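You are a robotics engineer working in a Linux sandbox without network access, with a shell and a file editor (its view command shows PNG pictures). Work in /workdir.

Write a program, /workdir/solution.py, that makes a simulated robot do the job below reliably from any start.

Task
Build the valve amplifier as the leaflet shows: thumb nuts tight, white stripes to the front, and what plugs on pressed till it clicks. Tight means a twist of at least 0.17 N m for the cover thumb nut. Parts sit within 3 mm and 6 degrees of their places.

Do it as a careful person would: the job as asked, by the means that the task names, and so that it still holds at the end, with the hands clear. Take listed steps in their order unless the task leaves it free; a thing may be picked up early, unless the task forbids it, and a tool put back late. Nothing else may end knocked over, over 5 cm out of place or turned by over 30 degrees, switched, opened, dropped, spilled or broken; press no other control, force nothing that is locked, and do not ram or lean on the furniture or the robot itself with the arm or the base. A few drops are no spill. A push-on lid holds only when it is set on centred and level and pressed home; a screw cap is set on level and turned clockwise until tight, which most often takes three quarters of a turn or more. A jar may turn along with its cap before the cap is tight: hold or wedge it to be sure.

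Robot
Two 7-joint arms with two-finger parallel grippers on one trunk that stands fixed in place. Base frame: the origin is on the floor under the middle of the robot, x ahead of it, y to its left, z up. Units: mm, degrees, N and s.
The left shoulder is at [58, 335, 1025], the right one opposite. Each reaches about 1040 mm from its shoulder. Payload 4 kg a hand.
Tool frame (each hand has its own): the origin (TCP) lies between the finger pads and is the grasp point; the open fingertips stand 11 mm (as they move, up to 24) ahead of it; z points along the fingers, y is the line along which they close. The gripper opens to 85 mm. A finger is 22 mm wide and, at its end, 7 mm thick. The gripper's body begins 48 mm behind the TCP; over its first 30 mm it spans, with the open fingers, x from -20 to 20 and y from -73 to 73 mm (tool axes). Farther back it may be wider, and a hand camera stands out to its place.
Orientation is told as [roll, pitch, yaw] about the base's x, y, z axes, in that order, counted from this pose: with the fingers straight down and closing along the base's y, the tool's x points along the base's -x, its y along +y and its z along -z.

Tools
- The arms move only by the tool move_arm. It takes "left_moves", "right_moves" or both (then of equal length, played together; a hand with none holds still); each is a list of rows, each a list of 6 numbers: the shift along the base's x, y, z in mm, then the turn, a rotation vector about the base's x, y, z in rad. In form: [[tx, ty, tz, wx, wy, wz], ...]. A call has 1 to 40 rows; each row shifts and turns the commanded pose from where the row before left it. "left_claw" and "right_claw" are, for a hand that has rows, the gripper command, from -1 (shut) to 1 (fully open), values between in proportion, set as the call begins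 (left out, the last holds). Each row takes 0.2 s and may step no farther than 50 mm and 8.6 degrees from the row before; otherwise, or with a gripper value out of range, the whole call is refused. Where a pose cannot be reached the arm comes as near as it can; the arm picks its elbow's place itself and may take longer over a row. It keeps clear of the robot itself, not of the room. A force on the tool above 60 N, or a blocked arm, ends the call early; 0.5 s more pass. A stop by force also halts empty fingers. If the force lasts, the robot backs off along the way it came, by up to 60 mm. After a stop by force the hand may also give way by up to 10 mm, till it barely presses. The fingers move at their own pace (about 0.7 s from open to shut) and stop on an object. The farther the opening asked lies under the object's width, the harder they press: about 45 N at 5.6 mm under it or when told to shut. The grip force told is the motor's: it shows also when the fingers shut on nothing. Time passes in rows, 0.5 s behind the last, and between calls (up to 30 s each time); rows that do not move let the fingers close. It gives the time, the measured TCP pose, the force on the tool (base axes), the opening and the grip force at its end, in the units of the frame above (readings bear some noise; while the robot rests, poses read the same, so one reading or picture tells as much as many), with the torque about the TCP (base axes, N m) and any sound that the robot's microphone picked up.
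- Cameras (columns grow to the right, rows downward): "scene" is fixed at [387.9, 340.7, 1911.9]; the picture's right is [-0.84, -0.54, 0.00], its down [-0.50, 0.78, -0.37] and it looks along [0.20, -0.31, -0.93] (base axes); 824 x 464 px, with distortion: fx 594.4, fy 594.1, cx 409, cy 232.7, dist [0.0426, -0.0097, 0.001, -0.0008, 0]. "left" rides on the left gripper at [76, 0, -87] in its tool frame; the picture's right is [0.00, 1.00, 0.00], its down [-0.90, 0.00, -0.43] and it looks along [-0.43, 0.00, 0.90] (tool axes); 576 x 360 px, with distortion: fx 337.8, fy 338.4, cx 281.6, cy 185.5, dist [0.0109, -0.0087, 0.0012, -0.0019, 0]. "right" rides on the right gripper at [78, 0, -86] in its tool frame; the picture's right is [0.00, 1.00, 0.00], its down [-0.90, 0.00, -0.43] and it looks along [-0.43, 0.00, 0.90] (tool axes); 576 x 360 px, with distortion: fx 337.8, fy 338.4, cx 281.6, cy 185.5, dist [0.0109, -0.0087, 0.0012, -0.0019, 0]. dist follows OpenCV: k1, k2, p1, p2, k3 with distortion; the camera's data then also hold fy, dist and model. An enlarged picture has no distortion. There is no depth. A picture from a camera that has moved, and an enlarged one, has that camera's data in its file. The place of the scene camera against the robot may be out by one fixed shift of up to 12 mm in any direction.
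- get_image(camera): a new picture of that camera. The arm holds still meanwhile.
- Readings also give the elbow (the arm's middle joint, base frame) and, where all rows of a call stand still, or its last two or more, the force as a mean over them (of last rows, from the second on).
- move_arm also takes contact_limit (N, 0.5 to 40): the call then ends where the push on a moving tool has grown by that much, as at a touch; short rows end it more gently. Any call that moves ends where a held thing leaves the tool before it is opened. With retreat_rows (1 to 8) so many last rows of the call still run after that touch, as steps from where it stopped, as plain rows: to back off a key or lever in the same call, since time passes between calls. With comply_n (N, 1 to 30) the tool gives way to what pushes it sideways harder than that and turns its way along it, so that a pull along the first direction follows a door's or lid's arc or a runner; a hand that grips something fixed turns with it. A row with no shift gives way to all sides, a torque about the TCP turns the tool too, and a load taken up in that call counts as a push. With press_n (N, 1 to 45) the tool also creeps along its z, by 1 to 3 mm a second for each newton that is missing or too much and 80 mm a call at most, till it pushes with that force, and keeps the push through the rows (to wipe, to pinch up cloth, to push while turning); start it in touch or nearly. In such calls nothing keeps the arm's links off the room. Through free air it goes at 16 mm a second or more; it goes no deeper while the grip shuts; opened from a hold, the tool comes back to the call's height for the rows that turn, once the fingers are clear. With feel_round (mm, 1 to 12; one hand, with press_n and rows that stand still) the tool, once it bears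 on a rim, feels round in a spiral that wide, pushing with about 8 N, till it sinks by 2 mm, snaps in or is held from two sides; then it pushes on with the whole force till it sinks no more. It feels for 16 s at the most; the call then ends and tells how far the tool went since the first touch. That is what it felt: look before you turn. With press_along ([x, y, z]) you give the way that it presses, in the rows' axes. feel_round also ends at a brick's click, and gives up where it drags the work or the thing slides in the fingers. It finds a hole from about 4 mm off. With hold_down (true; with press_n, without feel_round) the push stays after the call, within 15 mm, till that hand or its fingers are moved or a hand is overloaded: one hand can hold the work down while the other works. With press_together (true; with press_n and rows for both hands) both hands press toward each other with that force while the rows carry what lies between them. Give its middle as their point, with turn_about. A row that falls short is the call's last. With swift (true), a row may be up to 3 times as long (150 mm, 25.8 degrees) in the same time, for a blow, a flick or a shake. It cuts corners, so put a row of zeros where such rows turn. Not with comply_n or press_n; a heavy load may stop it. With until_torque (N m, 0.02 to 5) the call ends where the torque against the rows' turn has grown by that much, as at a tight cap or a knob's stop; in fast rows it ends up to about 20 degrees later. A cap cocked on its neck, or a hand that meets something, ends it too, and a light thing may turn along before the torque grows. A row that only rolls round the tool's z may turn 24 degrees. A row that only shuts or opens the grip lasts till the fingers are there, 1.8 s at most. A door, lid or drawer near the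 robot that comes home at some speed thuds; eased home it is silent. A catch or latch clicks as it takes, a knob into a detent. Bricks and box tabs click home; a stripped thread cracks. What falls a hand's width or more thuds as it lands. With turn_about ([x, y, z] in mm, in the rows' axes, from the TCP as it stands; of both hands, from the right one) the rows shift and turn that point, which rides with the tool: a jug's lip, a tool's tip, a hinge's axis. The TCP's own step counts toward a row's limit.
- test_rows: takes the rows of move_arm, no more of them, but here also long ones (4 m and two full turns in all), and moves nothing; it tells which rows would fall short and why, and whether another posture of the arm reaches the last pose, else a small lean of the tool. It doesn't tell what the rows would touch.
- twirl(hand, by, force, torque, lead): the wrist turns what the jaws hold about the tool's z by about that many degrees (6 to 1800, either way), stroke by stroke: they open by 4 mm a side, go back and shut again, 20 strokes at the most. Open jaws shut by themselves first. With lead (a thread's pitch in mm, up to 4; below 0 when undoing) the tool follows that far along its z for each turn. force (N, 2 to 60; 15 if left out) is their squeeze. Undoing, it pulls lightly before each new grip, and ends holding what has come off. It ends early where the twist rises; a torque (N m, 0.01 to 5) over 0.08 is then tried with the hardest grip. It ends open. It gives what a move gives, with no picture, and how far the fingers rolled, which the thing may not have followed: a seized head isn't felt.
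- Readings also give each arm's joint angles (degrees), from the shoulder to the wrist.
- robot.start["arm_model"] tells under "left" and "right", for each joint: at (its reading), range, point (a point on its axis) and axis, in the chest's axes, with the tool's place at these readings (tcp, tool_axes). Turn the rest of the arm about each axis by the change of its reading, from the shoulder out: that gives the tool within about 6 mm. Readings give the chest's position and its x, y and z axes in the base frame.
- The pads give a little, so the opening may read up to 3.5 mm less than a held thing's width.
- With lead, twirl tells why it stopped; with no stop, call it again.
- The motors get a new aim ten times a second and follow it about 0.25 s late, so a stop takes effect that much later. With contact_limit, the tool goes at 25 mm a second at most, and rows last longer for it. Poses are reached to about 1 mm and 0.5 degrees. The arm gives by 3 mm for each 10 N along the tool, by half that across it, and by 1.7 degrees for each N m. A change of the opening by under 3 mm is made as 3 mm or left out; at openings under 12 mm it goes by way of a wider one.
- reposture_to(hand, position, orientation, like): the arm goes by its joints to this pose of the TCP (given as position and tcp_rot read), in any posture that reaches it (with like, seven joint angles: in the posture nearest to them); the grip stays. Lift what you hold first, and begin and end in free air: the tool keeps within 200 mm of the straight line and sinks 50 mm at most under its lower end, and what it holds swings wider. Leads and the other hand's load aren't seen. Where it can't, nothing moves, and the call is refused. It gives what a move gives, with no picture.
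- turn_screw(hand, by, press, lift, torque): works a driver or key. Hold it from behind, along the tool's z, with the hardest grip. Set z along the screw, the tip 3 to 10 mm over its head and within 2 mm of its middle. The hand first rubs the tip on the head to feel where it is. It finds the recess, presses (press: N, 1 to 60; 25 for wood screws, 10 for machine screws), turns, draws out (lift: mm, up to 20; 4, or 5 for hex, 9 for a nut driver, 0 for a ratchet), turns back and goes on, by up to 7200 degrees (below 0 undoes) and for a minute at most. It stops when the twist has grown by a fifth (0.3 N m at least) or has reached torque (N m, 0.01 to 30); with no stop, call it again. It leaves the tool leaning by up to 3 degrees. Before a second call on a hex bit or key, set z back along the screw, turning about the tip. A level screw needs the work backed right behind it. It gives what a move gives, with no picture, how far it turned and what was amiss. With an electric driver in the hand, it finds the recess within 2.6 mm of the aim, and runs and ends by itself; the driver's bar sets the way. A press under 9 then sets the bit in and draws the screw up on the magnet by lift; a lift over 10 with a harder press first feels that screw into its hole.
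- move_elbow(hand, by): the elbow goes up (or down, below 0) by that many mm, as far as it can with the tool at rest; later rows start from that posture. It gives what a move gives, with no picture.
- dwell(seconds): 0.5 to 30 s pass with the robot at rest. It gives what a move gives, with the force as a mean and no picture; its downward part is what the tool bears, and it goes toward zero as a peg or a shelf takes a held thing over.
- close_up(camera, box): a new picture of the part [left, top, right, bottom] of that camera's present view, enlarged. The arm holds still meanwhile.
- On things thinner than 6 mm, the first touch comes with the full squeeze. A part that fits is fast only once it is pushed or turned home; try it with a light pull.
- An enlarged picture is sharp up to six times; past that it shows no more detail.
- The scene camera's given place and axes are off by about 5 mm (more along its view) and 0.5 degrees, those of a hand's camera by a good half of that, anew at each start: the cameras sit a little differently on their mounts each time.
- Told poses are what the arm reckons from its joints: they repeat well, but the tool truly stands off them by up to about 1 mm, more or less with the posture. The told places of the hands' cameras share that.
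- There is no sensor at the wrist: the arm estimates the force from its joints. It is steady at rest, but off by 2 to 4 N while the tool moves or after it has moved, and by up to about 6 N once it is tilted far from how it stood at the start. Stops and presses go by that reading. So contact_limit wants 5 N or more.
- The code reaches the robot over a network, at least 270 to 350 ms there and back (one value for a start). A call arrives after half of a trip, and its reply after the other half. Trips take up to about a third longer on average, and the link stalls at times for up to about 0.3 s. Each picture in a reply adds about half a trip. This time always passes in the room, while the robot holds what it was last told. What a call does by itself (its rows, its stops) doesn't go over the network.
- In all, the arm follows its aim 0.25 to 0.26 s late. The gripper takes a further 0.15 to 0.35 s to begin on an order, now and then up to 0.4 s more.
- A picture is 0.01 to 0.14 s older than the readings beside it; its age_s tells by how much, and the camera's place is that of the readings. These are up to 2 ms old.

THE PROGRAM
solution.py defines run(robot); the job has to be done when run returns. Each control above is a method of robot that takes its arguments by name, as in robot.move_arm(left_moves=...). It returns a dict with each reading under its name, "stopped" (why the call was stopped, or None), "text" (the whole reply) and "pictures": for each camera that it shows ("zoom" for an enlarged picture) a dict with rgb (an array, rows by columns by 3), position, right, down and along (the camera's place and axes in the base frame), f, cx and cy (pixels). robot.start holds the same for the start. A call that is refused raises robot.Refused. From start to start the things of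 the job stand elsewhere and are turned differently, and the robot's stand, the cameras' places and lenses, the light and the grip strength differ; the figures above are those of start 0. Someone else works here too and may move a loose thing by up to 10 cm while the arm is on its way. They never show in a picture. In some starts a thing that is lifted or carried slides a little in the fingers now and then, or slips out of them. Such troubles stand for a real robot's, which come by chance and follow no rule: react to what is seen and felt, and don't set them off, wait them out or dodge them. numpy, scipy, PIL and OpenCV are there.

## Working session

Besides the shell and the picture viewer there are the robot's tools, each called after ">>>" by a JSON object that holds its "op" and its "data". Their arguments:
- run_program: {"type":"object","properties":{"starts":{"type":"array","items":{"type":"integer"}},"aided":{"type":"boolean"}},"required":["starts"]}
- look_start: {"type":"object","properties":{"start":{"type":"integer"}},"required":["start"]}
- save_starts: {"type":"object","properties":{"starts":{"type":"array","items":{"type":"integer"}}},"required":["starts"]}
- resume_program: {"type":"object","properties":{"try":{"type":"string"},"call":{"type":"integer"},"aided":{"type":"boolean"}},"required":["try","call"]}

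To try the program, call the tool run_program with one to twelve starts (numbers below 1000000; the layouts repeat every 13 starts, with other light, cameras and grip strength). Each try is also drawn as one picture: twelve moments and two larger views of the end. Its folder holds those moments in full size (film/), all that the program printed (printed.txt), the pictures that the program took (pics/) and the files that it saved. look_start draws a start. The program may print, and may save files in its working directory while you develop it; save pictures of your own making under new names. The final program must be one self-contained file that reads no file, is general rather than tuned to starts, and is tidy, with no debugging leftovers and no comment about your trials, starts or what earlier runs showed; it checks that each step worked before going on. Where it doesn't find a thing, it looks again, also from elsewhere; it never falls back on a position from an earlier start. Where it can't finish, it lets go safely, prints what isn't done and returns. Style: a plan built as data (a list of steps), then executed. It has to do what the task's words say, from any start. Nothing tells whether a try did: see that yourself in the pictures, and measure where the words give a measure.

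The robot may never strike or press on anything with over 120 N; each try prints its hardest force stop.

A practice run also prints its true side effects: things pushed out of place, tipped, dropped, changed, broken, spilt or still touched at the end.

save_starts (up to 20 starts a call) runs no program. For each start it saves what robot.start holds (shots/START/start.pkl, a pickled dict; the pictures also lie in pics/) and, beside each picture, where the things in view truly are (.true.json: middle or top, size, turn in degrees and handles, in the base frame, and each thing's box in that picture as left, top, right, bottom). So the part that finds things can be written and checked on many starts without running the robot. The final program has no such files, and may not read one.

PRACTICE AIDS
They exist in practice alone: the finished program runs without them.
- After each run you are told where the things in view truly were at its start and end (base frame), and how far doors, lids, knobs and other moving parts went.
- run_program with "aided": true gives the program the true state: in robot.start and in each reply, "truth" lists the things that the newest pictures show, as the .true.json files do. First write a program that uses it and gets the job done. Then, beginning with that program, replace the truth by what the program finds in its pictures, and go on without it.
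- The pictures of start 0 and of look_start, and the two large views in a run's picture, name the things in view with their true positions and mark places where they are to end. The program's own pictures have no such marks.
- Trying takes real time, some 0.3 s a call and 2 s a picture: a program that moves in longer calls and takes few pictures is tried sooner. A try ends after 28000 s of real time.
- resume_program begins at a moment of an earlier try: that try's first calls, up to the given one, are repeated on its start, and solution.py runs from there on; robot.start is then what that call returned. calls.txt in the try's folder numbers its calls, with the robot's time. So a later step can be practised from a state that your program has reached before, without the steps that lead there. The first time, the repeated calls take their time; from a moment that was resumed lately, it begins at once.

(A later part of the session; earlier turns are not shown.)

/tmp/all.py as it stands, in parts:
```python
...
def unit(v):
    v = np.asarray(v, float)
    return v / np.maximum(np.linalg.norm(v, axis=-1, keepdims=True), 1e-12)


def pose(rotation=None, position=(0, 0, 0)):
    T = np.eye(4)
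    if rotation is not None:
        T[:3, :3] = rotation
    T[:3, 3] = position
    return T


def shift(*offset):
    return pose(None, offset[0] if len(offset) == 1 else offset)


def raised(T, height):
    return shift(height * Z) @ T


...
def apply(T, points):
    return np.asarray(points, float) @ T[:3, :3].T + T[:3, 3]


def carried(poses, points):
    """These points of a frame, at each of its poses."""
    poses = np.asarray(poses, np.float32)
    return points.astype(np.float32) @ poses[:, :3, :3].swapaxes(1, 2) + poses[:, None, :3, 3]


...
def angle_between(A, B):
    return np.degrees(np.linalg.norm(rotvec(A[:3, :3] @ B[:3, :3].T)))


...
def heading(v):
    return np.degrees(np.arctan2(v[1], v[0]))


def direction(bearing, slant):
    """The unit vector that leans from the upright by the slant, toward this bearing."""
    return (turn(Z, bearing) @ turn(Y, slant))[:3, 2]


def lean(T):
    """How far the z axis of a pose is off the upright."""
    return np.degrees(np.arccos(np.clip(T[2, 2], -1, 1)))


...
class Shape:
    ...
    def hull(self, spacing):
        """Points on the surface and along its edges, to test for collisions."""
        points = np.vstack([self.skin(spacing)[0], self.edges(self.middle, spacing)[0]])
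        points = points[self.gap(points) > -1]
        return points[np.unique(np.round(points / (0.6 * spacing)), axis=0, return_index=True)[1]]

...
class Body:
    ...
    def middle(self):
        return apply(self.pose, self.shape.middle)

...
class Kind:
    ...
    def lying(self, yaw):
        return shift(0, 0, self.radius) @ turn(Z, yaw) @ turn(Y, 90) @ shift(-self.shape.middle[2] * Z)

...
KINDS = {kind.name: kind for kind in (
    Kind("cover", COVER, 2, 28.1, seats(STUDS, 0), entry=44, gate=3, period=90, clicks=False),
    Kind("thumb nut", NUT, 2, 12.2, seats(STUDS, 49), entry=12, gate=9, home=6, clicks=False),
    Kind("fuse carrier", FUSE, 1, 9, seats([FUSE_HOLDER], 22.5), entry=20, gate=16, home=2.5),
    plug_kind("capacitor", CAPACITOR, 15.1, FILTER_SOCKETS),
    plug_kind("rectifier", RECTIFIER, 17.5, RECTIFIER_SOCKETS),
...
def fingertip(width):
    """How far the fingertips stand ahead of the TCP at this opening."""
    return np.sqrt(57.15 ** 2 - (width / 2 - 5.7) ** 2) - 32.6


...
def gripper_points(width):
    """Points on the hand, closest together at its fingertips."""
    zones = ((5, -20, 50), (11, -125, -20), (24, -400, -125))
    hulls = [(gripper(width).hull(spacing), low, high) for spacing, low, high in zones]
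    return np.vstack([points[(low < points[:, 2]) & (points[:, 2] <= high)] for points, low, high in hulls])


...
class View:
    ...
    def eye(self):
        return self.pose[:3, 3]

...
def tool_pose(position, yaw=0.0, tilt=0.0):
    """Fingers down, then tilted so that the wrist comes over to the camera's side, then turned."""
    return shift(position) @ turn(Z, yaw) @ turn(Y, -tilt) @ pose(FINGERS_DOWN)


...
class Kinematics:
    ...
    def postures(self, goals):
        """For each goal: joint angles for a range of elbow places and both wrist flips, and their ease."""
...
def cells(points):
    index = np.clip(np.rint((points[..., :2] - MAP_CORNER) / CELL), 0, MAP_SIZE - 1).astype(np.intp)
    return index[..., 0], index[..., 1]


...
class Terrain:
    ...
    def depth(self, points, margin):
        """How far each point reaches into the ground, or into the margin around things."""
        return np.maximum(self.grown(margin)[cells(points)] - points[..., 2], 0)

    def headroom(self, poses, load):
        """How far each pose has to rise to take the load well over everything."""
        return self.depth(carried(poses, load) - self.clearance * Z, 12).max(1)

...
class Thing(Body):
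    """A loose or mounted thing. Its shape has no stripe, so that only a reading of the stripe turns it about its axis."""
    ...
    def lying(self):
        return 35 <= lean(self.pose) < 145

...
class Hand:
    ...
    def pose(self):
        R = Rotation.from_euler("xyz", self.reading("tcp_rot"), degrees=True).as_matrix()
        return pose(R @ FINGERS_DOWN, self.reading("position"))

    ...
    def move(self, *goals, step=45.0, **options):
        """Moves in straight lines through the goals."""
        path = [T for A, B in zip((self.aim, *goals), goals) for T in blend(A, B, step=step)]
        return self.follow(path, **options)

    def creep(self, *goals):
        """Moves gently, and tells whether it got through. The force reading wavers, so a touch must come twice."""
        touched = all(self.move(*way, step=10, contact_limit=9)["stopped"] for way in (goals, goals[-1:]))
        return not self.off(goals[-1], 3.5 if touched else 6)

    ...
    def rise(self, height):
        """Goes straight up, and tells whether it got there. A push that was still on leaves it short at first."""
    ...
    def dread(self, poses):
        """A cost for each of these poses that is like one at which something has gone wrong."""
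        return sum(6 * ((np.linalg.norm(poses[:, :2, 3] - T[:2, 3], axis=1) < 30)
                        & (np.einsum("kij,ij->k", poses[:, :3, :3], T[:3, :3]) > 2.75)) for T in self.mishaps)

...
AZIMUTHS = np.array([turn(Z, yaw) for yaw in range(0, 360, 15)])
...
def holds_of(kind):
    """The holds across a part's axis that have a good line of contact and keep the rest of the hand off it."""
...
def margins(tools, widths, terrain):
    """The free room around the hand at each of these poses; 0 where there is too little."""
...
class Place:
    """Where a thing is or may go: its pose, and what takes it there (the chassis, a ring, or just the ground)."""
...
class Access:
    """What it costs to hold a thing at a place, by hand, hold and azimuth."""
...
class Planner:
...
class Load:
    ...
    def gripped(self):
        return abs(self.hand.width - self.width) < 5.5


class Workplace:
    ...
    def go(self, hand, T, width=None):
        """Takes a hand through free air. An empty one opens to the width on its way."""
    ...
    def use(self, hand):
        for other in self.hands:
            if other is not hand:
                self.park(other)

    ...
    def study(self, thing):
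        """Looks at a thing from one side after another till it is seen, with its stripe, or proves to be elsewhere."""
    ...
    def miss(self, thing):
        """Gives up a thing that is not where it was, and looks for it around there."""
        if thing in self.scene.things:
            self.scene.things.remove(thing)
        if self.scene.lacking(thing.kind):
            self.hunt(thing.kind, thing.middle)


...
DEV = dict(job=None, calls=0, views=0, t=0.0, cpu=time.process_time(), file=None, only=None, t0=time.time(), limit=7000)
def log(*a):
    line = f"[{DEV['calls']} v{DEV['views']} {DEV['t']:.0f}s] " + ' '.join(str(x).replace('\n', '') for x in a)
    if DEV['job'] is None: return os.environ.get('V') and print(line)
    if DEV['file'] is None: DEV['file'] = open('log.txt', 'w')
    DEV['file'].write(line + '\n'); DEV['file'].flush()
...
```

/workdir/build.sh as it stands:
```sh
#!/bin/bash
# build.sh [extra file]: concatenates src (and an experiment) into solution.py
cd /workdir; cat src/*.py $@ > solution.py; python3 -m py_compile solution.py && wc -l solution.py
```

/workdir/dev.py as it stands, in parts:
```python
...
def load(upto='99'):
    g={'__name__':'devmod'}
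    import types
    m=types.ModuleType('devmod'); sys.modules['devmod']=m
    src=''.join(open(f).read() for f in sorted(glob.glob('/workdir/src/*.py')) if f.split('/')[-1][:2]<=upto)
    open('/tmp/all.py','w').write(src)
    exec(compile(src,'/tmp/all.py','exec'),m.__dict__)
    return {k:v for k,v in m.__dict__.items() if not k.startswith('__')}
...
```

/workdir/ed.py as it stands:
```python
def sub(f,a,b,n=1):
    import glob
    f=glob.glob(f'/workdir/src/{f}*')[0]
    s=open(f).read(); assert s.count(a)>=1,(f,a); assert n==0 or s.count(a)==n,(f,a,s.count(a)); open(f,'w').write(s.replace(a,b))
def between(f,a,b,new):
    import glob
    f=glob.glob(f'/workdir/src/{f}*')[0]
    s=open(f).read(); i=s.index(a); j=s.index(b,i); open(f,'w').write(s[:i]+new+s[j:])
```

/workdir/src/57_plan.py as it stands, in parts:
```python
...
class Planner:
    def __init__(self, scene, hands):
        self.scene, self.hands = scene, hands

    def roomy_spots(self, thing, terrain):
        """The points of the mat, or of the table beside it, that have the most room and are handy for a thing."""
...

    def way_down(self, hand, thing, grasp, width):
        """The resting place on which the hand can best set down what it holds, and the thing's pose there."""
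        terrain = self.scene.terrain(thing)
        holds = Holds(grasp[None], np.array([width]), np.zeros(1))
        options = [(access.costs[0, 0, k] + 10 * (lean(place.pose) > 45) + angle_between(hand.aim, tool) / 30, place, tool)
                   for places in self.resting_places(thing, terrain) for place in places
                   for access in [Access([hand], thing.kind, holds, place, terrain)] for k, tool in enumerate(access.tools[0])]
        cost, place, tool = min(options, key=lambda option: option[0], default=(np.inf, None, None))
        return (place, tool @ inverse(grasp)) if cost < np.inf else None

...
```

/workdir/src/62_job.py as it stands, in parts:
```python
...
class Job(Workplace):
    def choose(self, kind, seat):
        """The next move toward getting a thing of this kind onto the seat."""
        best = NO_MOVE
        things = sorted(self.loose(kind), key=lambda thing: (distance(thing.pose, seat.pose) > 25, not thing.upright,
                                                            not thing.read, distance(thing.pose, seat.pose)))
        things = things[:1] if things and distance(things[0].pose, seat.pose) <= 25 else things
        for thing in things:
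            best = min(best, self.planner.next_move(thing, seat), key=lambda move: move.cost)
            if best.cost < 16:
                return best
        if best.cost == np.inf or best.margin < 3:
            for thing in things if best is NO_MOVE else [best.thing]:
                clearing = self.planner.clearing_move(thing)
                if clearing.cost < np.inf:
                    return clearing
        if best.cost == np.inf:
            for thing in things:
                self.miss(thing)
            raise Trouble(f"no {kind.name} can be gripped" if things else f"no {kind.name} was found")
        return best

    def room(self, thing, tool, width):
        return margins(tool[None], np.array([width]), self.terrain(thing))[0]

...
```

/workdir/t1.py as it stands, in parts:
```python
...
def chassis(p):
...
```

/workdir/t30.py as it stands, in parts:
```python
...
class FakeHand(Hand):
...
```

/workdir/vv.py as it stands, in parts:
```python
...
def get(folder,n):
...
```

View /workdir/view/a1.png

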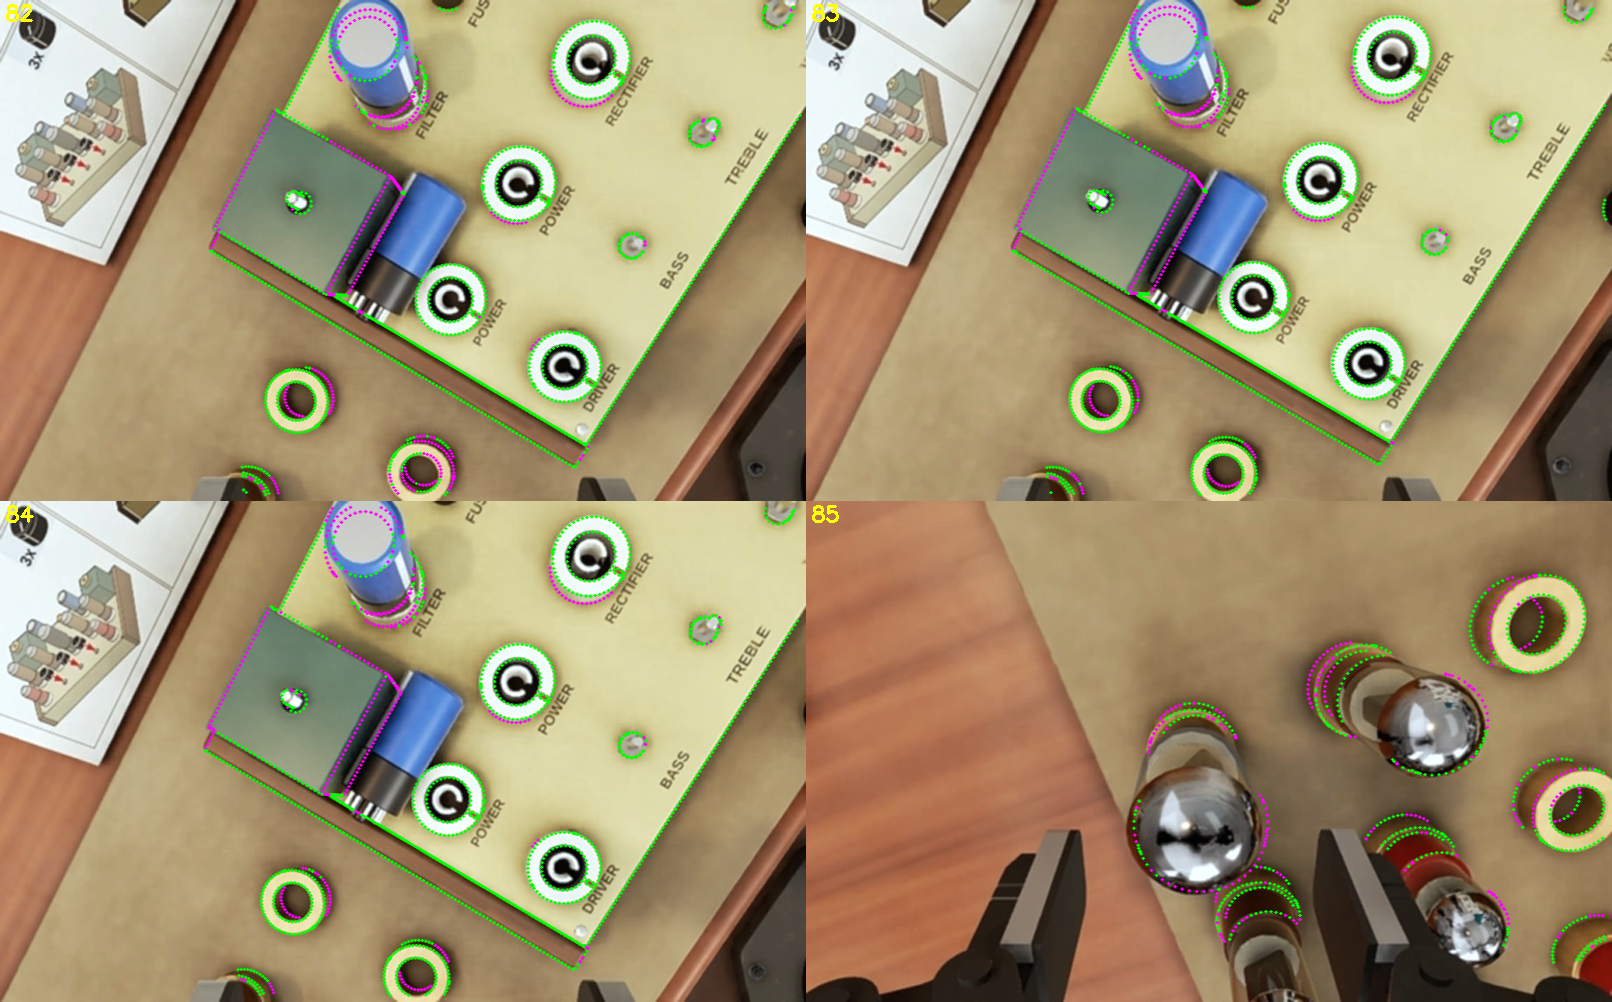

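View /workdir/view/vv.png

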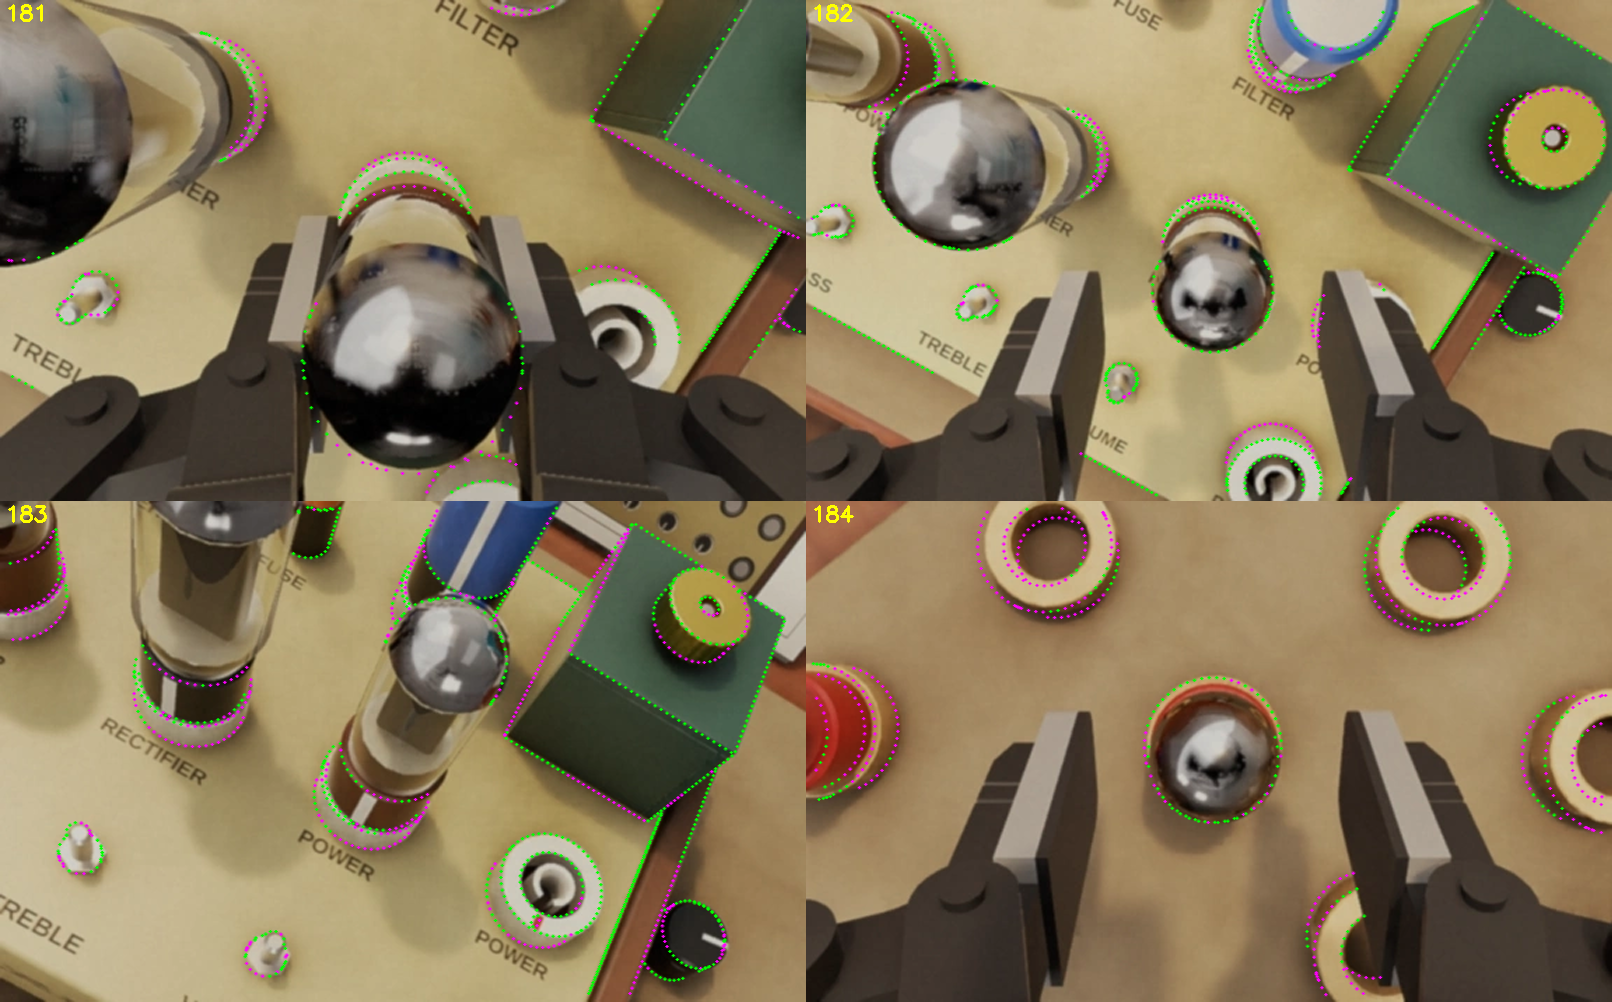

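```bash
cd /workdir && cat src/10_geom.py | sed -n 1,100p; grep -n "def hull" -A14 src/20_shape.py; grep -E " v(7[5-9]|8[0-5]) " runs/022_start152/log.txt | grep -vE "review False|  mv |chassis 0" | cut -c1-170 | head -30; ls runs/022_start152 | head -30
```

```text
import functools
import heapq
import itertools
import re
from dataclasses import dataclass, replace

import cv2
import numpy as np
from scipy import ndimage
from scipy.spatial.transform import Rotation

# ---------------------------------------------------------------------------
# Poses: 4 x 4 matrices, in mm and degrees
# ---------------------------------------------------------------------------

X, Y, Z = np.eye(3)


def unit(v):
    v = np.asarray(v, float)
    return v / np.maximum(np.linalg.norm(v, axis=-1, keepdims=True), 1e-12)


def pose(rotation=None, position=(0, 0, 0)):
    T = np.eye(4)
    if rotation is not None:
        T[:3, :3] = rotation
    T[:3, 3] = position
    return T


def shift(*offset):
    return pose(None, offset[0] if len(offset) == 1 else offset)


def raised(T, height):
    return shift(height * Z) @ T


def turn(axis, degrees, about=(0, 0, 0)):
    R = cv2.Rodrigues(unit(axis) * np.radians(degrees))[0]
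    return pose(R, about - R @ about)


def twist(step, about):
    """The motion of a shift step[:3] and a rotation vector step[3:] about a point."""
    R = cv2.Rodrigues(np.asarray(step[3:], float))[0]
    return pose(R, about - R @ about + step[:3])


def inverse(T):
    return np.linalg.inv(T)


def apply(T, points):
    return np.asarray(points, float) @ T[:3, :3].T + T[:3, 3]


def carried(poses, points):
    """These points of a frame, at each of its poses."""
    poses = np.asarray(poses, np.float32)
    return points.astype(np.float32) @ poses[:, :3, :3].swapaxes(1, 2) + poses[:, None, :3, 3]


def rotvec(R):
    return Rotation.from_matrix(R).as_rotvec()


def motion(A, B, about):
    """The shift of a point and the rotation vector that take pose A to pose B."""
    moved = B @ inverse(A)
    return np.r_[apply(moved, about) - about, rotvec(moved[:3, :3])]


def angle_between(A, B):
    return np.degrees(np.linalg.norm(rotvec(A[:3, :3] @ B[:3, :3].T)))


def distance(A, B):
    return np.linalg.norm(A[:3, 3] - B[:3, 3])


def wrap(degrees, period=360):
    return (degrees + period / 2) % period - period / 2


def heading(v):
    return np.degrees(np.arctan2(v[1], v[0]))


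def direction(bearing, slant):
    """The unit vector that leans from the upright by the slant, toward this bearing."""
    return (turn(Z, bearing) @ turn(Y, slant))[:3, 2]


def lean(T):
    """How far the z axis of a pose is off the upright."""
    return np.degrees(np.arccos(np.clip(T[2, 2], -1, 1)))
136:    def hull(self, spacing):
137-        """Points on the surface and along its edges, to test for collisions."""
138-        points = np.vstack([self.skin(spacing)[0], self.edges(self.middle, spacing)[0]])
139-        points = points[self.gap(points) > -1]
140-        return points[np.unique(np.round(points / (0.6 * spacing)), axis=0, return_index=True)[1]]
141-
142-    def trace(self, eye, rays):
143-        """The distance along each ray to the surface (inf for a miss), and the material there."""
144-        to_middles = self.bounds[:, :3] - eye
145-        met = (rays @ to_middles.T) ** 2 > np.sum(to_middles ** 2, 1) - self.bounds[:, 3] ** 2
146-        ray, piece = np.nonzero(met[:, :len(self.bands)])
147-        box_ray, box = np.nonzero(met[:, len(self.bands):])
148-        rays = np.where(np.abs(rays) < 1e-9, 1e-9, rays)
149-        with np.errstate(all="ignore"):
150-            (x, y, r0, z0, r1, z1, band_material), (dx, dy, dz) = self.bands[piece].T, rays[ray].T
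[180 v75 352s] witness 0.0 0 [ 2.1 -4.4 -5.7]
[180 v75 352s] held 0.75 124 1.87 [[-0.1 -0.  -0. ] [ 0.1  0.1  0. ]] 0.72 154 1.75 [[ 0.9 -0.1 -1.2] [-0.2 -3.7 -0. ]]
[180 v75 352s] line up [-0.3  0.2 16. ] 0.5 0.43
[182 v75 358s]   call move_arm {'contact_limit': 7} stopped in row 10 (left hand): the force on the tool changed by as much as was asked; the commanded pose now l [] [0.1
[182 v75 358s] lowered 1.3
[184 v75 360s] plan capacitor [654.9 193.5 799.1] 0 left 3.7 margin 9.0 w 31 tilts 30 30 to [761.1 -72.2 823.5] 0 True
[186 v76 365s] review True capacitor 1 [654.9 193.5 799.1] [0.4 1.9 0.8] 0.82 194 4.4 3.9
[186 v76 365s] stripe 179 0.43 0.31 0.0
[187 v77 365s] other power valve [575.3 264.1 808.3] [-0.1  1.1  0. ] 0.76 114
[187 v77 365s] stripe 4 0.08 0.38 0.0
[188 v78 365s] other power valve [575.6 334.8 808.3] [-0.3  0.8  0.1] 0.73 119
[188 v78 365s] stripe 161 0.47 0.18 -0.0
[188 v78 365s] plan capacitor [655.2 195.4 800. ] 1 left 3.8 margin 9.0 w 31 tilts 30 30 to [761.1 -72.2 823.5] 0 True
[190 v79 372s] review True capacitor 0 [655.2 195.4 800. ] [ 0.7  0.5 -0.5] 0.95 102 4.9 4.9
[193 v80 377s] at grasp 1.0 129 4.7 [-0.1 -0.2  1.7 -0.1  0.1 -0. ] hand off [-0.6 -0.   1.6]
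[197 v80 384s]   call move_arm {} stopped in row 6 (left hand): the held thing left the tool; the commanded pose is now the measured one [] [-0.5, 0.5, -0.2] 0.0 []
[197 v80 384s] 
[197 v80 384s] PRINT   the left hand did not get through: stopped in row 6 (left hand): the held thing left the tool; the commanded pose is now the measured one
[202 v81 391s] searched [('capacitor', array([719.,  96., 832.]), 90)]
[204 v82 394s] searched [('capacitor', array([717.,  95., 830.]), 86)]
[204 v82 394s] 
[204 v82 394s] PRINT   no capacitor can be gripped
[207 v83 398s] searched [('capacitor', array([718.,  96., 828.]), 88)]
[207 v83 398s] 
[207 v83 398s] PRINT   no capacitor can be gripped
[210 v84 402s] searched [('capacitor', array([718.,  96., 827.]), 88)]
[210 v84 402s] 
[210 v84 402s] PRINT   no capacitor can be gripped
[210 v84 402s] PRINT FAILED put on capacitor 2
[211 v84 406s] plan rectifier [735.6 333.3 815.4] 0 left 1.5 margin 9.0 w 36 tilts 10 10 to [687.2 -20.  823.4] 0 True
calls.txt
cp129.pkl
cp16.pkl
cp237.pkl
cp292.pkl
cp316.pkl
cp341.pkl
cp367.pkl
cp37.pkl
film
film.png
log.txt
pics
printed.txt
scene.pkl
solution.py
v
```

```bash
cd /workdir && cat > e9.py <<'EOF'
from ed import *
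sub('57', """    def way_down(self""", '''    def free_way(self, thing, terrain):
        """The level shift that takes a thing, past its neighbours, to where it is best gripped."""
        scene, options = self.scene, [(np.inf, None)]
        core = thing.middle + 0.85 * (apply(thing.pose, thing.kind.shape.hull(4)) - thing.middle)
        touching, floor = np.sum(terrain.depth(core, 0) > 3), scene.floor(thing.middle)
        for yaw in range(0, 360, 90 if thing.lying else 45):
            for way in np.outer(range(8, 105, 8), direction(heading(thing.pose[:3, 2]) + yaw, 90)):
                ahead = thing.middle + way + 8 * unit(way)
                supported = scene.floor(ahead) > floor - 15 and scene.vacant[cells(ahead)]
                if not supported or np.sum(terrain.depth(core + way, 0) > 3) > touching + 3:
                    break
                access = Access(self.hands, thing.kind, holds_of(thing.kind), Place(shift(way) @ thing.pose), terrain)
                options.append((access.least.min() + np.linalg.norm(way) / 6, way))
        return min(options, key=lambda option: option[0])[1]

    def nudge(self, thing):
        """How shut fingers on top of a thing can draw it free: the hand, its pose there, and its stroke; or None."""
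        terrain = self.scene.terrain(thing)
        if (way := self.free_way(thing, terrain)) is None:
            return None
        if thing.lying and abs(unit(way) @ thing.pose[:3, 2]) < 0.2:
            way = 22 * unit(way)  # it rolls half as far, and from under the fingers if they go on
        skin, options = apply(thing.pose, thing.kind.shape.hull(4)), []
        top = np.r_[thing.middle[:2], skin[np.linalg.norm((skin - thing.middle)[:, :2], axis=1) < 9, 2].max()]
        for hand, tilt in itertools.product(self.hands, range(-45, 46, 15)):
            T = tool_pose((0, 0, 0), heading(way), tilt)
            tools = shift(top) @ AZIMUTHS @ T @ shift(10 * np.sign(T[2, 0].round(2)), 0, -fingertip(0))
            free = np.min([margins(shift(share * way) @ tools, np.zeros(len(tools)), terrain)
                           for share in np.linspace(0, 1, 6)], 0)
            ease = np.min([hand.arm.postures(shift(end) @ tools)[1].max((0, 2)) for end in (50 * Z, way)], 0)
            options += [(abs(tilt) / 5 + 6 / room + hand.dread(tool[None]) + angle_between(hand.aim, tool) / 60, hand, tool)
                        for tool, room in zip(tools[ease > 10], free[ease > 10]) if room]
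        return (*min(options, key=lambda option: option[0])[1:], way) if options else None

    def way_down(self''')
sub('62', """            for thing in things:
                self.miss(thing)
""", """            for thing in things:
                self.nudge(thing)
                self.miss(thing)
""")
sub('62', """    def room(self, thing""", '''    def nudge(self, thing):
        """Draws a thing that can't be gripped toward where it can."""
        self.study(thing)
        if thing not in self.scene.things or not (plan := self.planner.nudge(thing)):
            return
        hand, tool, way = plan
        log('nudge', hand.name, thing.middle, round(lean(thing.pose)), 180 - round(lean(tool)), way)  #DEV
        self.use(hand)
        self.go(hand, raised(tool, max(30, self.terrain().headroom([tool], gripper_points(0))[0])), 0)
        hand.creep(raised(tool, 8))
        if hand.move(raised(tool, -10), step=2, contact_limit=7)["stopped"]:
            hand.move(shift(way) @ hand.aim, step=5, press_n=7, press_along=[0, 0, -1])
            thing.pose = shift(way) @ thing.pose
        hand.mishaps.append(tool)
        hand.rise(50)

    def room(self, thing''')
EOF
python3 e9.py && ./build.sh && cat > t71.py <<'EOF'
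from vv import *
import t30,time
st=pickle.load(open('shots/1/start.pkl','rb')); H=[t30.FakeHand(n,st) for n in ('left','right')]
v,S,held,d=get('runs/022_start152',81)
P=Planner(S,H); kind=KINDS['capacitor']
def tryit(thing):
    t=time.time(); A=Access(H,thing.kind,holds_of(thing.kind),Place(thing.pose),S.terrain(thing)).least.min()
    if A<np.inf: return 'grippable'
    r=P.nudge(thing); return (r[0].name,180-round(lean(r[1])),r[2].round(),round(time.time()-t,1)) if r else ('NONE',P.free_way(thing,S.terrain(thing)))
cap=Thing(kind.shape.plain,np.eye(4),kind)
ch=S.chassis.pose
cap.pose=ch@shift(-118,19.3,0)@kind.lying(0); S.things.append(cap); print(cap.middle,tryit(cap))
cap.pose=ch@shift(-177.5,0,-50)@kind.lying(90); print(cap.middle,tryit(cap))
cap.pose=ch@shift(177.5,0,-50)@kind.lying(90); print(cap.middle,tryit(cap))
cap.pose=ch@shift(0,120,-50)@kind.lying(0); print(cap.middle,tryit(cap))
cap.pose=ch@shift(0,-120,-50)@kind.lying(0); print(cap.middle,tryit(cap))
EOF
OMP_NUM_THREADS=1 python3 t71.py 2>&1 | tail
```

```text
2656 solution.py
[718.75  97.91 826.51] ('NONE', array([ 0.07, 32.  ,  0.  ]))
[699.59 157.44 776.5 ] ('NONE', array([104.  ,  -0.24,   0.  ]))
[ 698.78 -197.55  776.59] ('right', 0, array([-104.,    0.,    0.]), 0.6)
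[819.18 -20.33 776.53] ('NONE', None)
[579.18 -19.78 776.55] ('NONE', None)
```

```bash
cd /workdir && cat >> t71.py <<'EOF'
print([(t.kind.name[:3],t.middle.round().tolist()) for t in S.things])
thing=cap; terrain=S.terrain(thing); scene=S
core = thing.middle + 0.85 * (apply(thing.pose, thing.kind.shape.hull(4)) - thing.middle)
for way in np.outer(range(0,60,8),-X):
    print(way,np.sum(terrain.depth(core + way, 0) > 3),scene.vacant[cells(thing.middle+way)],Access(H, thing.kind, holds_of(thing.kind), Place(shift(way) @ thing.pose), terrain).least.min())
EOF
OMP_NUM_THREADS=1 python3 t71.py 2>&1 | tail -9 | cut -c1-1200
```

```text
[('cov', [742.0, -440.0, 780.0]), ('rin', [655.0, 193.0, 768.0]), ('rec', [736.0, 333.0, 815.0]), ('rin', [735.0, 334.0, 768.0]), ('pow', [735.0, 263.0, 808.0]), ('rin', [735.0, 264.0, 768.0]), ('rin', [736.0, 195.0, 768.0]), ('rin', [576.0, 335.0, 768.0]), ('dri', [575.0, 196.0, 798.0]), ('rin', [574.0, 195.0, 768.0]), ('thu', [689.0, -236.0, 768.0]), ('pow', [656.0, 334.0, 808.0]), ('rin', [656.0, 335.0, 768.0]), ('dri', [655.0, 264.0, 798.0]), ('rin', [655.0, 265.0, 768.0]), ('pow', [575.0, 265.0, 808.0]), ('rin', [575.0, 265.0, 768.0]), ('thu', [688.0, -304.0, 768.0]), ('kno', [569.0, -336.0, 770.0]), ('kno', [544.0, -33.0, 772.0]), ('fus', [678.0, -373.0, 771.0]), ('fus', [613.0, -430.0, 758.0]), ('kno', [674.0, -434.0, 759.0]), ('cov', [761.0, 98.0, 836.0]), ('cap', [760.0, 35.0, 847.0]), ('pow', [575.0, 336.0, 808.0]), ('cap', [579.0, -20.0, 777.0])]
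[-0. -0. -0.] 0 True inf
[-8. -0. -0.] 0 True inf
[-16.  -0.  -0.] 35 True inf
[-24.  -0.  -0.] 61 True 4.445227470457095
[-32.  -0.  -0.] 69 True 1.840909384894955
[-40.  -0.  -0.] 65 True 1.840909384894955
[-48.  -0.  -0.] 51 True 1.0227275667131368
[-56.  -0.  -0.] 24 True 1.0227275667131368
```

```bash
cd /workdir && cat > e9.py <<'EOF'
from ed import *
between('57', "        skin, options = apply(thing.pose", "    def way_down(self", '''        skin, options = apply(thing.pose, thing.kind.shape.hull(4)), []
        top = np.r_[thing.middle[:2], skin[np.linalg.norm((skin - thing.middle)[:, :2], axis=1) < 9, 2].max()]
        for tilt, aside in itertools.product(range(-45, 46, 15), (0, -3.5, 3.5)):
            T = tool_pose((0, 0, 0), heading(way), tilt)
            tools = shift(top) @ AZIMUTHS @ T @ shift(10 * np.sign(T[2, 0].round(2)), aside, -fingertip(0))
            for share in np.linspace(0, 1, 9):
                tools = tools[~terrain.depth(carried(tools, gripper_points(0)) + share * way, 2).any(1)]
            for hand in self.hands if len(tools) else ():
                ease = np.min([hand.arm.postures(shift(end) @ tools)[1].max((0, 2)) for end in (50 * Z, way)], 0)
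                tight = terrain.depth(carried(tools, gripper_points(0)), 5).any(1)
                costs = abs(tilt) / 5 + abs(aside) / 2 + 3 * tight + hand.dread(tools) + hand.parked
                options += [(cost + angle_between(hand.aim, tool) / 60, hand, tool)
                            for cost, tool in zip(costs[ease > 10], tools[ease > 10])]
        return (*min(options, key=lambda option: option[0])[1:], way) if options else None

''')
sub('57', "np.outer(range(8, 105, 8),", "np.outer([*range(8, 64, 8), *range(64, 200, 15)],")
EOF
python3 e9.py && ./build.sh && cat > t71.py <<'EOF'
from vv import *
import t30,time
st=pickle.load(open('shots/1/start.pkl','rb')); H=[t30.FakeHand(n,st) for n in ('left','right')]
v,S,held,d=get('runs/022_start152',81)
P=Planner(S,H); kind=KINDS['capacitor']
def tryit(thing):
    t=time.time(); A=Access(H,thing.kind,holds_of(thing.kind),Place(thing.pose),S.terrain(thing)).least.min()
    if A<np.inf: return 'grippable'
    r=P.nudge(thing); return (r[0].name,180-round(lean(r[1])),r[2].round(),round(time.time()-t,1)) if r else ('NONE',P.free_way(thing,S.terrain(thing)))
cap=Thing(kind.shape.plain,np.eye(4),kind)
ch=S.chassis.pose
cap.pose=ch@shift(-118,19.3,0)@kind.lying(0); S.things.append(cap); print(cap.middle,tryit(cap))
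cap.pose=ch@shift(-177.5,0,-50)@kind.lying(90); print(cap.middle,tryit(cap))
cap.pose=ch@shift(177.5,0,-50)@kind.lying(90); print(cap.middle,tryit(cap))
cap.pose=ch@shift(0,120,-50)@kind.lying(0); print(cap.middle,tryit(cap))
cap.pose=ch@shift(-60,-120,-50)@kind.lying(0); print(cap.middle,tryit(cap))
EOF
OMP_NUM_THREADS=1 python3 t71.py 2>&1 | tail
```

```text
2659 solution.py
[718.75  97.91 826.51] ('left', 15, array([ 0., 32.,  0.]), 5.9)
[699.59 157.44 776.5 ] ('left', 45, array([109.,  -0.,   0.]), 1.0)
[ 698.78 -197.55  776.59] ('right', 0, array([-109.,    0.,    0.]), 1.4)
[819.18 -20.33 776.53] ('NONE', array([  -0.35, -154.  ,    0.  ]))
[579.32  40.22 776.54] ('right', 0, array([-22.,   0.,   0.]), 1.6)
```

```bash
cd /workdir && sed -n 200,206p runs/022_start152/calls.txt | cut -c1-120; python3 - <<'EOF'
import pickle
d=pickle.load(open('runs/022_start152/v/82.pkl','rb')); print(d['call'])
s={k:d[k] for k in ('widths','hands','chassis','things','load')}; s['left']=11
pickle.dump(s,open('runs/022_start152/cp204.pkl','wb'))
EOF
echo "dict(tries=5,limit=2500,steps=1,resume=('/workdir/runs/022_start152',204))" > cfg.txt
```

```text
200 389.3 s move_arm
201 391.1 s move_arm
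202 391.4 s close_up
203 393.5 s move_arm
204 393.8 s close_up
205 396.6 s dwell
206 397.9 s move_arm
204
```

>>> {"op": "resume_program", "data": {"try": "022_start152", "call": 204, "aided": true}}

```text
start 152: the program ran to its end; ended at 593 s after 74 calls; force stops 0; side effects: none; picture: runs/023_start152/film.png
truly, at the start (base frame, mm): amplifier chassis middle [700.0, -20.0, 816.0], turned -90.0 degrees; transformer cover middle [737.0, -248.0, 785.0], turned -125.0 degrees; transformer cover middle [745.0, -438.0, 781.0], turned 73.0 degrees; rectifier valve middle [735.0, 335.0, 815.0], turned -65.0 degrees; power valve middle [575.0, 265.0, 808.0], turned -120.0 degrees; power valve middle [655.0, 335.0, 808.0], turned -80.0 degrees; power valve middle [655.0, 195.0, 808.0], turned -50.0 degrees; power valve middle [735.0, 265.0, 808.0], turned -105.0 degrees; driver valve middle [575.0, 195.0, 798.0], turned -125.0 degrees; driver valve middle [655.0, 265.0, 798.0], turned -70.0 degrees; filter capacitor middle [692.0, 180.0, 776.0], turned 140.0 degrees; filter capacitor middle [539.0, 525.0, 765.0], turned -76.0 degrees; cover thumb nut middle [690.0, -235.0, 768.0], turned -90.0 degrees; cover thumb nut middle [690.0, -303.0, 768.0], turned -90.0 degrees; fuse carrier middle [616.0, -429.0, 759.0], turned -168.0 degrees; pointer knob middle [545.0, -33.0, 770.0], turned -148.0 degrees
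truly, at the end (base frame, mm): amplifier chassis middle [700.0, -20.0, 816.0], turned -90.0 degrees; transformer cover middle [763.0, 99.0, 835.0], turned 180.0 degrees; transformer cover middle [745.0, -439.0, 781.0], turned 73.0 degrees; rectifier valve middle [735.0, 335.0, 815.0], turned -65.0 degrees; power valve middle [575.0, 265.0, 808.0], turned -120.0 degrees; power valve middle [655.0, 335.0, 808.0], turned -80.0 degrees; power valve middle [575.0, 334.0, 808.0], turned -49.0 degrees; power valve middle [735.0, 265.0, 808.0], turned -105.0 degrees; driver valve middle [575.0, 195.0, 798.0], turned -125.0 degrees; driver valve middle [655.0, 265.0, 798.0], turned -70.0 degrees; filter capacitor middle [720.0, 104.0, 826.0], turned -179.0 degrees; filter capacitor middle [762.0, 32.0, 847.0], turned -93.0 degrees; cover thumb nut middle [690.0, -235.0, 768.0], turned -90.0 degrees; cover thumb nut middle [690.0, -303.0, 768.0], turned -90.0 degrees; fuse carrier middle [616.0, -429.0, 759.0], turned -168.0 degrees; pointer knob middle [545.0, -33.0, 770.0], turned -148.0 degrees
  no capacitor can be gripped
  no capacitor can be gripped
  no capacitor can be gripped
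  no capacitor can be gripped
  no capacitor can be gripped
FAILED put on capacitor 2
```

```bash
cd /workdir; grep -vE "review False|chassis 0" runs/023_start152/log.txt | cut -c1-210 | head -60
```

```text
[207 v0 399s]     mv l 8 {'_claw': -0.06} at [ 583.6  227.6 1225.9] err [-0.3  0.  -0. ] 0.3 F [ 0.  -0.6 -0.7] Mz 0.22 w 40.6 q [ 11  17  -5  57   7  86 -14] 
[209 v2 399s] searched [('capacitor', array([718.,  96., 826.]), 91)]
[210 v2 410s]     mv l 19 {} at [ 389.3  418.8 1171. ] err [-0.7 -1.2  1. ] 0.2 F [ 0.5  0.6 -0.9] Mz 0.23 w 40.6 q [-26   0  29 100 -44  93 -72] 
[211 v2 414s]     mv r 14 {'_claw': 0.41} at [ 684.5   -0.3 1004.8] err [ 1.   0.4 -0.7] 0.2 F [ 1.6 -0.3 -1.1] Mz 0.02 w 60.1 q [ 17  44  -3  57 -23  62 -68] 
[212 v3 414s] review True capacitor 91 [718.   96.  825.7] [-0.6 -2.   2.3] 0.78 138 3.6 3.5
[212 v3 414s] nudge left [717.4  94.  828. ] 91 15 [ 0.7 32.   0. ]
[213 v3 420s]     mv r 14 {} at [ 390.1 -420.8 1171.2] err [ 0.1 -0.8  1.2] 0.3 F [-0.4  0.8 -1.4] Mz -0.11 w 60.1 q [-31   1  24 100 -44  93 -72] 
[214 v3 424s]     mv l 14 {'_claw': -1.0} at [714.   90.2 901.8] err [ 0.1 -0.5  1.4] 0.2 F [0.2 0.6 0.5] Mz 0.06 w 0.0 q [ 16  60   9  37 -23  82 -97] 
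[215 v3 427s]     mv l 3 {'limit': 9} at [713.5  89.5 878.6] err [-0.4 -1.2  1.1] 0.2 F [ 0.  -0.1  0.9] Mz 0.16 w 0.0 q [ 16  60   9  40 -23  78 -96] 
[216 v3 430s]   call move_arm {'contact_limit': 7} stopped in row 9 (left hand): the force on the tool changed by as much as was asked; the commanded pose now li [] [-0.7, 0.0, 1.7] 0.0 []
[216 v3 430s]     mv l 9 {'limit': 7} at [714.6  89.7 867.2] err [ 0.7 -1.   7.7] 0.2 F [-0.7  0.   1.7] Mz 0.17 w 0.0 q [ 16  61   9  41 -23  76 -96] 
[217 v3 432s]   call move_arm {'press_n': 7, 'press_along': [0, 0, -1]} None [] [-1.4, -1.7, 7.2] 0.0 []
[217 v3 432s]     mv l 7 {'ess_n': 7, 'along': [0, 0, -1]} at [714.8 120.  868. ] err [-0.5 -1.7  0.8] 0.5 F [-1.4 -1.7  7.2] Mz 0.13 w 0.0 q [ 14  59   9  45 -23  75 -92] 
[218 v3 433s]     mv l 3 {} at [714.8 122.2 912.4] err [ 0.   2.2 -5.6] 0.7 F [-0.5 -0.2  0. ] Mz 0.15 w 0.0 q [ 14  58   9  39 -23  82 -95] 
[219 v3 434s]     mv l 1 {} at [714.3 119.3 919. ] err [-0.5 -0.7  1. ] 0.1 F [-0.5  0.2 -0.2] Mz 0.23 w 0.0 q [ 14  57   9  39 -23  82 -95] 
[220 v3 437s]     mv l 10 {'_claw': 0.41} at [ 643.    96.8 1043.9] err [ 0.4 -0.7  0.8] 0.3 F [-0.6  0.9 -1. ] Mz 0.13 w 60.8 q [ 36  34  12  64  10  68 -60] 
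[221 v4 437s] searched [('capacitor', array([717., 106., 827.]), 93)]
[221 v4 437s] 
[221 v4 437s] PRINT   no capacitor can be gripped
[223 v4 446s]     mv l 16 {} at [ 389.7  419.4 1168.8] err [-0.3 -0.6 -1.2] 0.3 F [ 0.4 -1.   0.4] Mz 0.23 w 60.8 q [ -6   1  49 100 -44  93 -72] 
[224 v4 449s]     mv r 14 {'_claw': 0.41} at [ 684.2    8.6 1006.5] err [ 0.3 -0.  -0.2] 0.3 F [ 1.1  0.1 -0.9] Mz 0.12 w 60.1 q [ 18  44  -3  55 -23  63 -70] 
[225 v5 449s] review True capacitor 91 [716.9 105.5 826.7] [ 1.7 -3.8  1.6] 0.75 109 3.5 3.0
[225 v5 449s] nudge left [718.7 101.7 828.3] 91 15 [ 0. 32.  0.]
[226 v5 454s]     mv r 14 {} at [ 389.1 -419.5 1170.1] err [-0.9  0.5  0.1] 0.1 F [ 0.2 -0.3 -1.8] Mz 0.03 w 60.1 q [-31   1  24 100 -44  93 -72] 
[227 v5 462s]     mv l 33 {'_claw': -1.0} at [715.9  99.9 900.7] err [ 1.5  0.5 -0.5] 0.3 F [-1.1 -0.1  0.6] Mz 0.16 w 0.0 q [ 13  64   4  28 -19  89  94] 
[228 v5 464s]     mv l 3 {'limit': 9} at [716.2 100.3 877. ] err [ 1.8  0.9 -0.7] 0.4 F [-1.7  0.6  1.6] Mz 0.27 w 0.0 q [ 13  64   4  31 -19  85  95] 
[229 v5 467s]   call move_arm {'contact_limit': 7} stopped in row 9 (left hand): the force on the tool changed by as much as was asked; the commanded pose now li [] [-1.5, 0.3, 1.7] 0.0 []
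[229 v5 467s]     mv l 9 {'limit': 7} at [716.7 100.1 866.9] err [2.3 0.7 7.2] 0.7 F [-1.5  0.3  1.7] Mz 0.14 w 0.0 q [ 13  64   4  33 -19  83  95] 
[230 v5 469s]   call move_arm {'press_n': 7, 'press_along': [0, 0, -1]} None [] [-0.5, -0.5, 6.2] 0.0 []
[230 v5 469s]     mv l 7 {'ess_n': 7, 'along': [0, 0, -1]} at [716.5 131.5 866.9] err [-0.2 -0.6  0. ] 0.2 F [-0.5 -0.5  6.2] Mz 0.16 w 0.0 q [ 11  63   3  36 -18  82  98] 
[231 v5 470s]     mv l 3 {} at [716.  132.5 912.4] err [-0.5  1.  -4.5] 0.2 F [-1.1  0.6 -0.2] Mz 0.21 w 0.0 q [ 11  62   3  30 -18  89  96] 
[232 v5 472s]     mv l 1 {} at [716.6 131.5 917.1] err [0.1 0.  0.2] 0.2 F [-0.4  1.4 -0.7] Mz 0.17 w 0.0 q [ 11  62   3  29 -18  90  96] 
[233 v5 473s]     mv l 4 {'_claw': 0.41} at [ 685.4  187.3 1050.1] err [0.  0.5 0.8] 0.2 F [ 0.1 -1.5  0.7] Mz 0.05 w 60.5 q [  8  40   5  49 -17  82  88] 
[234 v6 473s] searched []
[235 v6 476s]     mv l 5 {'_claw': 0.41} at [ 692.4  279.7 1004. ] err [-0.8 -0.1  0.3] 0.2 F [0.7 0.4 0.5] Mz 0.01 w 60.5 q [-15  48   0  56 -42  83  84] 
[236 v7 476s] searched [('capacitor', array([721., 106., 827.]), 89)]
[236 v7 476s] 
[236 v7 476s] PRINT   no capacitor can be gripped
[238 v7 486s]     mv l 25 {} at [ 390.1  419.3 1168.1] err [ 0.1 -0.7 -1.9] 0.4 F [ 1.5 -0.3 -0.7] Mz 0.0 w 60.5 q [-23   1  31 100 -44  92 -72] 
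[239 v7 490s]     mv r 14 {'_claw': 0.41} at [ 692.3    8.7 1006.5] err [ 0.2  0.3 -0.7] 0.3 F [ 0.3 -0.2 -0.9] Mz -0.03 w 60.1 q [ 17  47  -3  50 -23  67 -70] 
[240 v8 490s] review True capacitor 91 [720.6 105.6 826.6] [-1.2 -2.7  2.3] 0.75 108 3.6 3.4
[240 v8 490s] nudge right [719.3 102.9 828.9] 91 45 [ 0.1 24.   0. ]
[241 v8 493s]     mv r 7 {'_claw': -1.0} at [715.4  92.9 898.7] err [-0.4  0.1 -0.2] 0.5 F [ 0.1 -0.2  0.1] Mz 0.09 w 0.0 q [ 15  66  -7  39 -40  65 -93] 
[242 v8 495s]     mv r 3 {'limit': 9} at [715.4  92.6 876.7] err [-0.4 -0.2  0.2] 0.3 F [ 0.4 -0.5 -0.3] Mz 0.04 w 0.0 q [ 15  67  -8  40 -40  64 -92] 
[243 v8 498s]   call move_arm {'contact_limit': 7} stopped in row 9 (right hand): the force on the tool changed by as much as was asked; the commanded pose now l [] [0.2, -0.9, 1.1] 0.0 []
[243 v8 498s]     mv r 9 {'limit': 7} at [715.9  92.5 865. ] err [ 0.1 -0.3  6.5] 0.2 F [ 0.2 -0.9  1.1] Mz 0.1 w 0.0 q [ 15  68  -8  41 -40  63 -90] 
[244 v8 500s]   call move_arm {'press_n': 7, 'press_along': [0, 0, -1]} None [] [-2.1, -7.0, 11.3] 0.0 []
[244 v8 500s]     mv r 5 {'ess_n': 7, 'along': [0, 0, -1]} at [717.4 114.4 870.4] err [ 1.4 -2.1  5.4] 0.3 F [-2.1 -7.  11.3] Mz 0.19 w 0.0 q [ 17  69  -8  38 -40  63 -93] 
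[245 v8 501s]     mv r 3 {} at [715.2 116.3 910.3] err [ -2.2   1.9 -10.1] 0.5 F [ 1.   0.4 -1.2] Mz 0.02 w 0.0 q [ 17  67  -7  35 -39  67 -97] 
[246 v8 502s]     mv r 1 {} at [717.5 114.7 919.3] err [ 0.1  0.3 -1.1] 0.1 F [ 1.2 -0.5 -1.7] Mz 0.18 w 0.0 q [ 17  66  -7  35 -39  67 -97] 
[247 v8 507s]     mv r 17 {} at [ 388.3 -418.5 1169.4] err [-1.7  1.5 -0.6] 0.4 F [ 1.1  0.3 -1.7] Mz 0.02 w 0.0 q [-39   1  16 100 -44  93 -72] 
[248 v8 511s]     mv l 16 {'_claw': 0.41} at [ 645.    99.3 1042.8] err [ 1.1  0.9 -1.1] 0.4 F [-0.4  0.  -1.2] Mz 0.15 w 60.5 q [ 27  34  -4  64  20  69 -66] 
[249 v9 511s] searched [('capacitor', array([718., 100., 824.]), 88)]
[249 v9 511s] 
[249 v9 511s] PRINT   no capacitor can be gripped
[251 v9 516s]     mv r 1 {'_claw': -0.06} at [ 388.9 -418.5 1169. ] err [0. 0. 0.] 0.0 F [ 1.  -0.2 -1.4] Mz 0.01 w 40.2 q [-38   1  16 100 -44  93 -72] 
[252 v9 522s]     mv l 16 {} at [ 390.5  419.5 1168.9] err [ 0.5 -0.5 -1.1] 0.5 F [-0.4  0.5  0.3] Mz 0.17 w 60.5 q [-24   1  30 100 -43  92 -72] 
[253 v9 526s]     mv r 14 {'_claw': 0.41} at [ 681.8    2.3 1005.9] err [ 0.5 -1.3  2. ] 0.5 F [ 0.7  0.5 -1.9] Mz -0.08 w 60.1 q [ 15  43  -9  59 -18  59 -72] 
[254 v10 526s] review True capacitor 91 [718.4 100.1 824.5] [-0.9 -1.8  3.3] 0.69 121 3.6 3.5
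[254 v10 526s] nudge left [717.5  98.3 827.8] 91 15 [ 0.3 32.   0. ]
```

```bash
cd /workdir && cat > e9.py <<'EOF'
from ed import *
sub('57', """        self.scene, self.hands = scene, hands
""", """        self.scene, self.hands = scene, hands
        self.nudges = []  # from where and which way things have been drawn
""")
sub('57', """                options.append((access.least.min() + np.linalg.norm(way) / 6, way))
""", """                stuck = sum(np.linalg.norm(spot - thing.middle) < 9 and tried @ unit(way) > 0.8 for spot, tried in self.nudges)
                options.append((access.least.min() + np.linalg.norm(way) / 6 + 20 * stuck, way))
""")
sub('57', """        if thing.lying and abs(unit(way)""", """        self.nudges.append((thing.middle, unit(way)))
        if thing.lying and abs(unit(way)""")
sub('62', "hand.move(shift(way) @ hand.aim, step=5, press_n=7,", "hand.move(shift(way) @ hand.aim, step=5, press_n=9,")
sub('62', """        hand.mishaps.append(tool)
        hand.rise(50)""", """        hand.rise(50)""")
sub('57', " + hand.dread(tools) + hand.parked", " + hand.parked")
EOF
python3 e9.py && ./build.sh
```

```text
2661 solution.py
```

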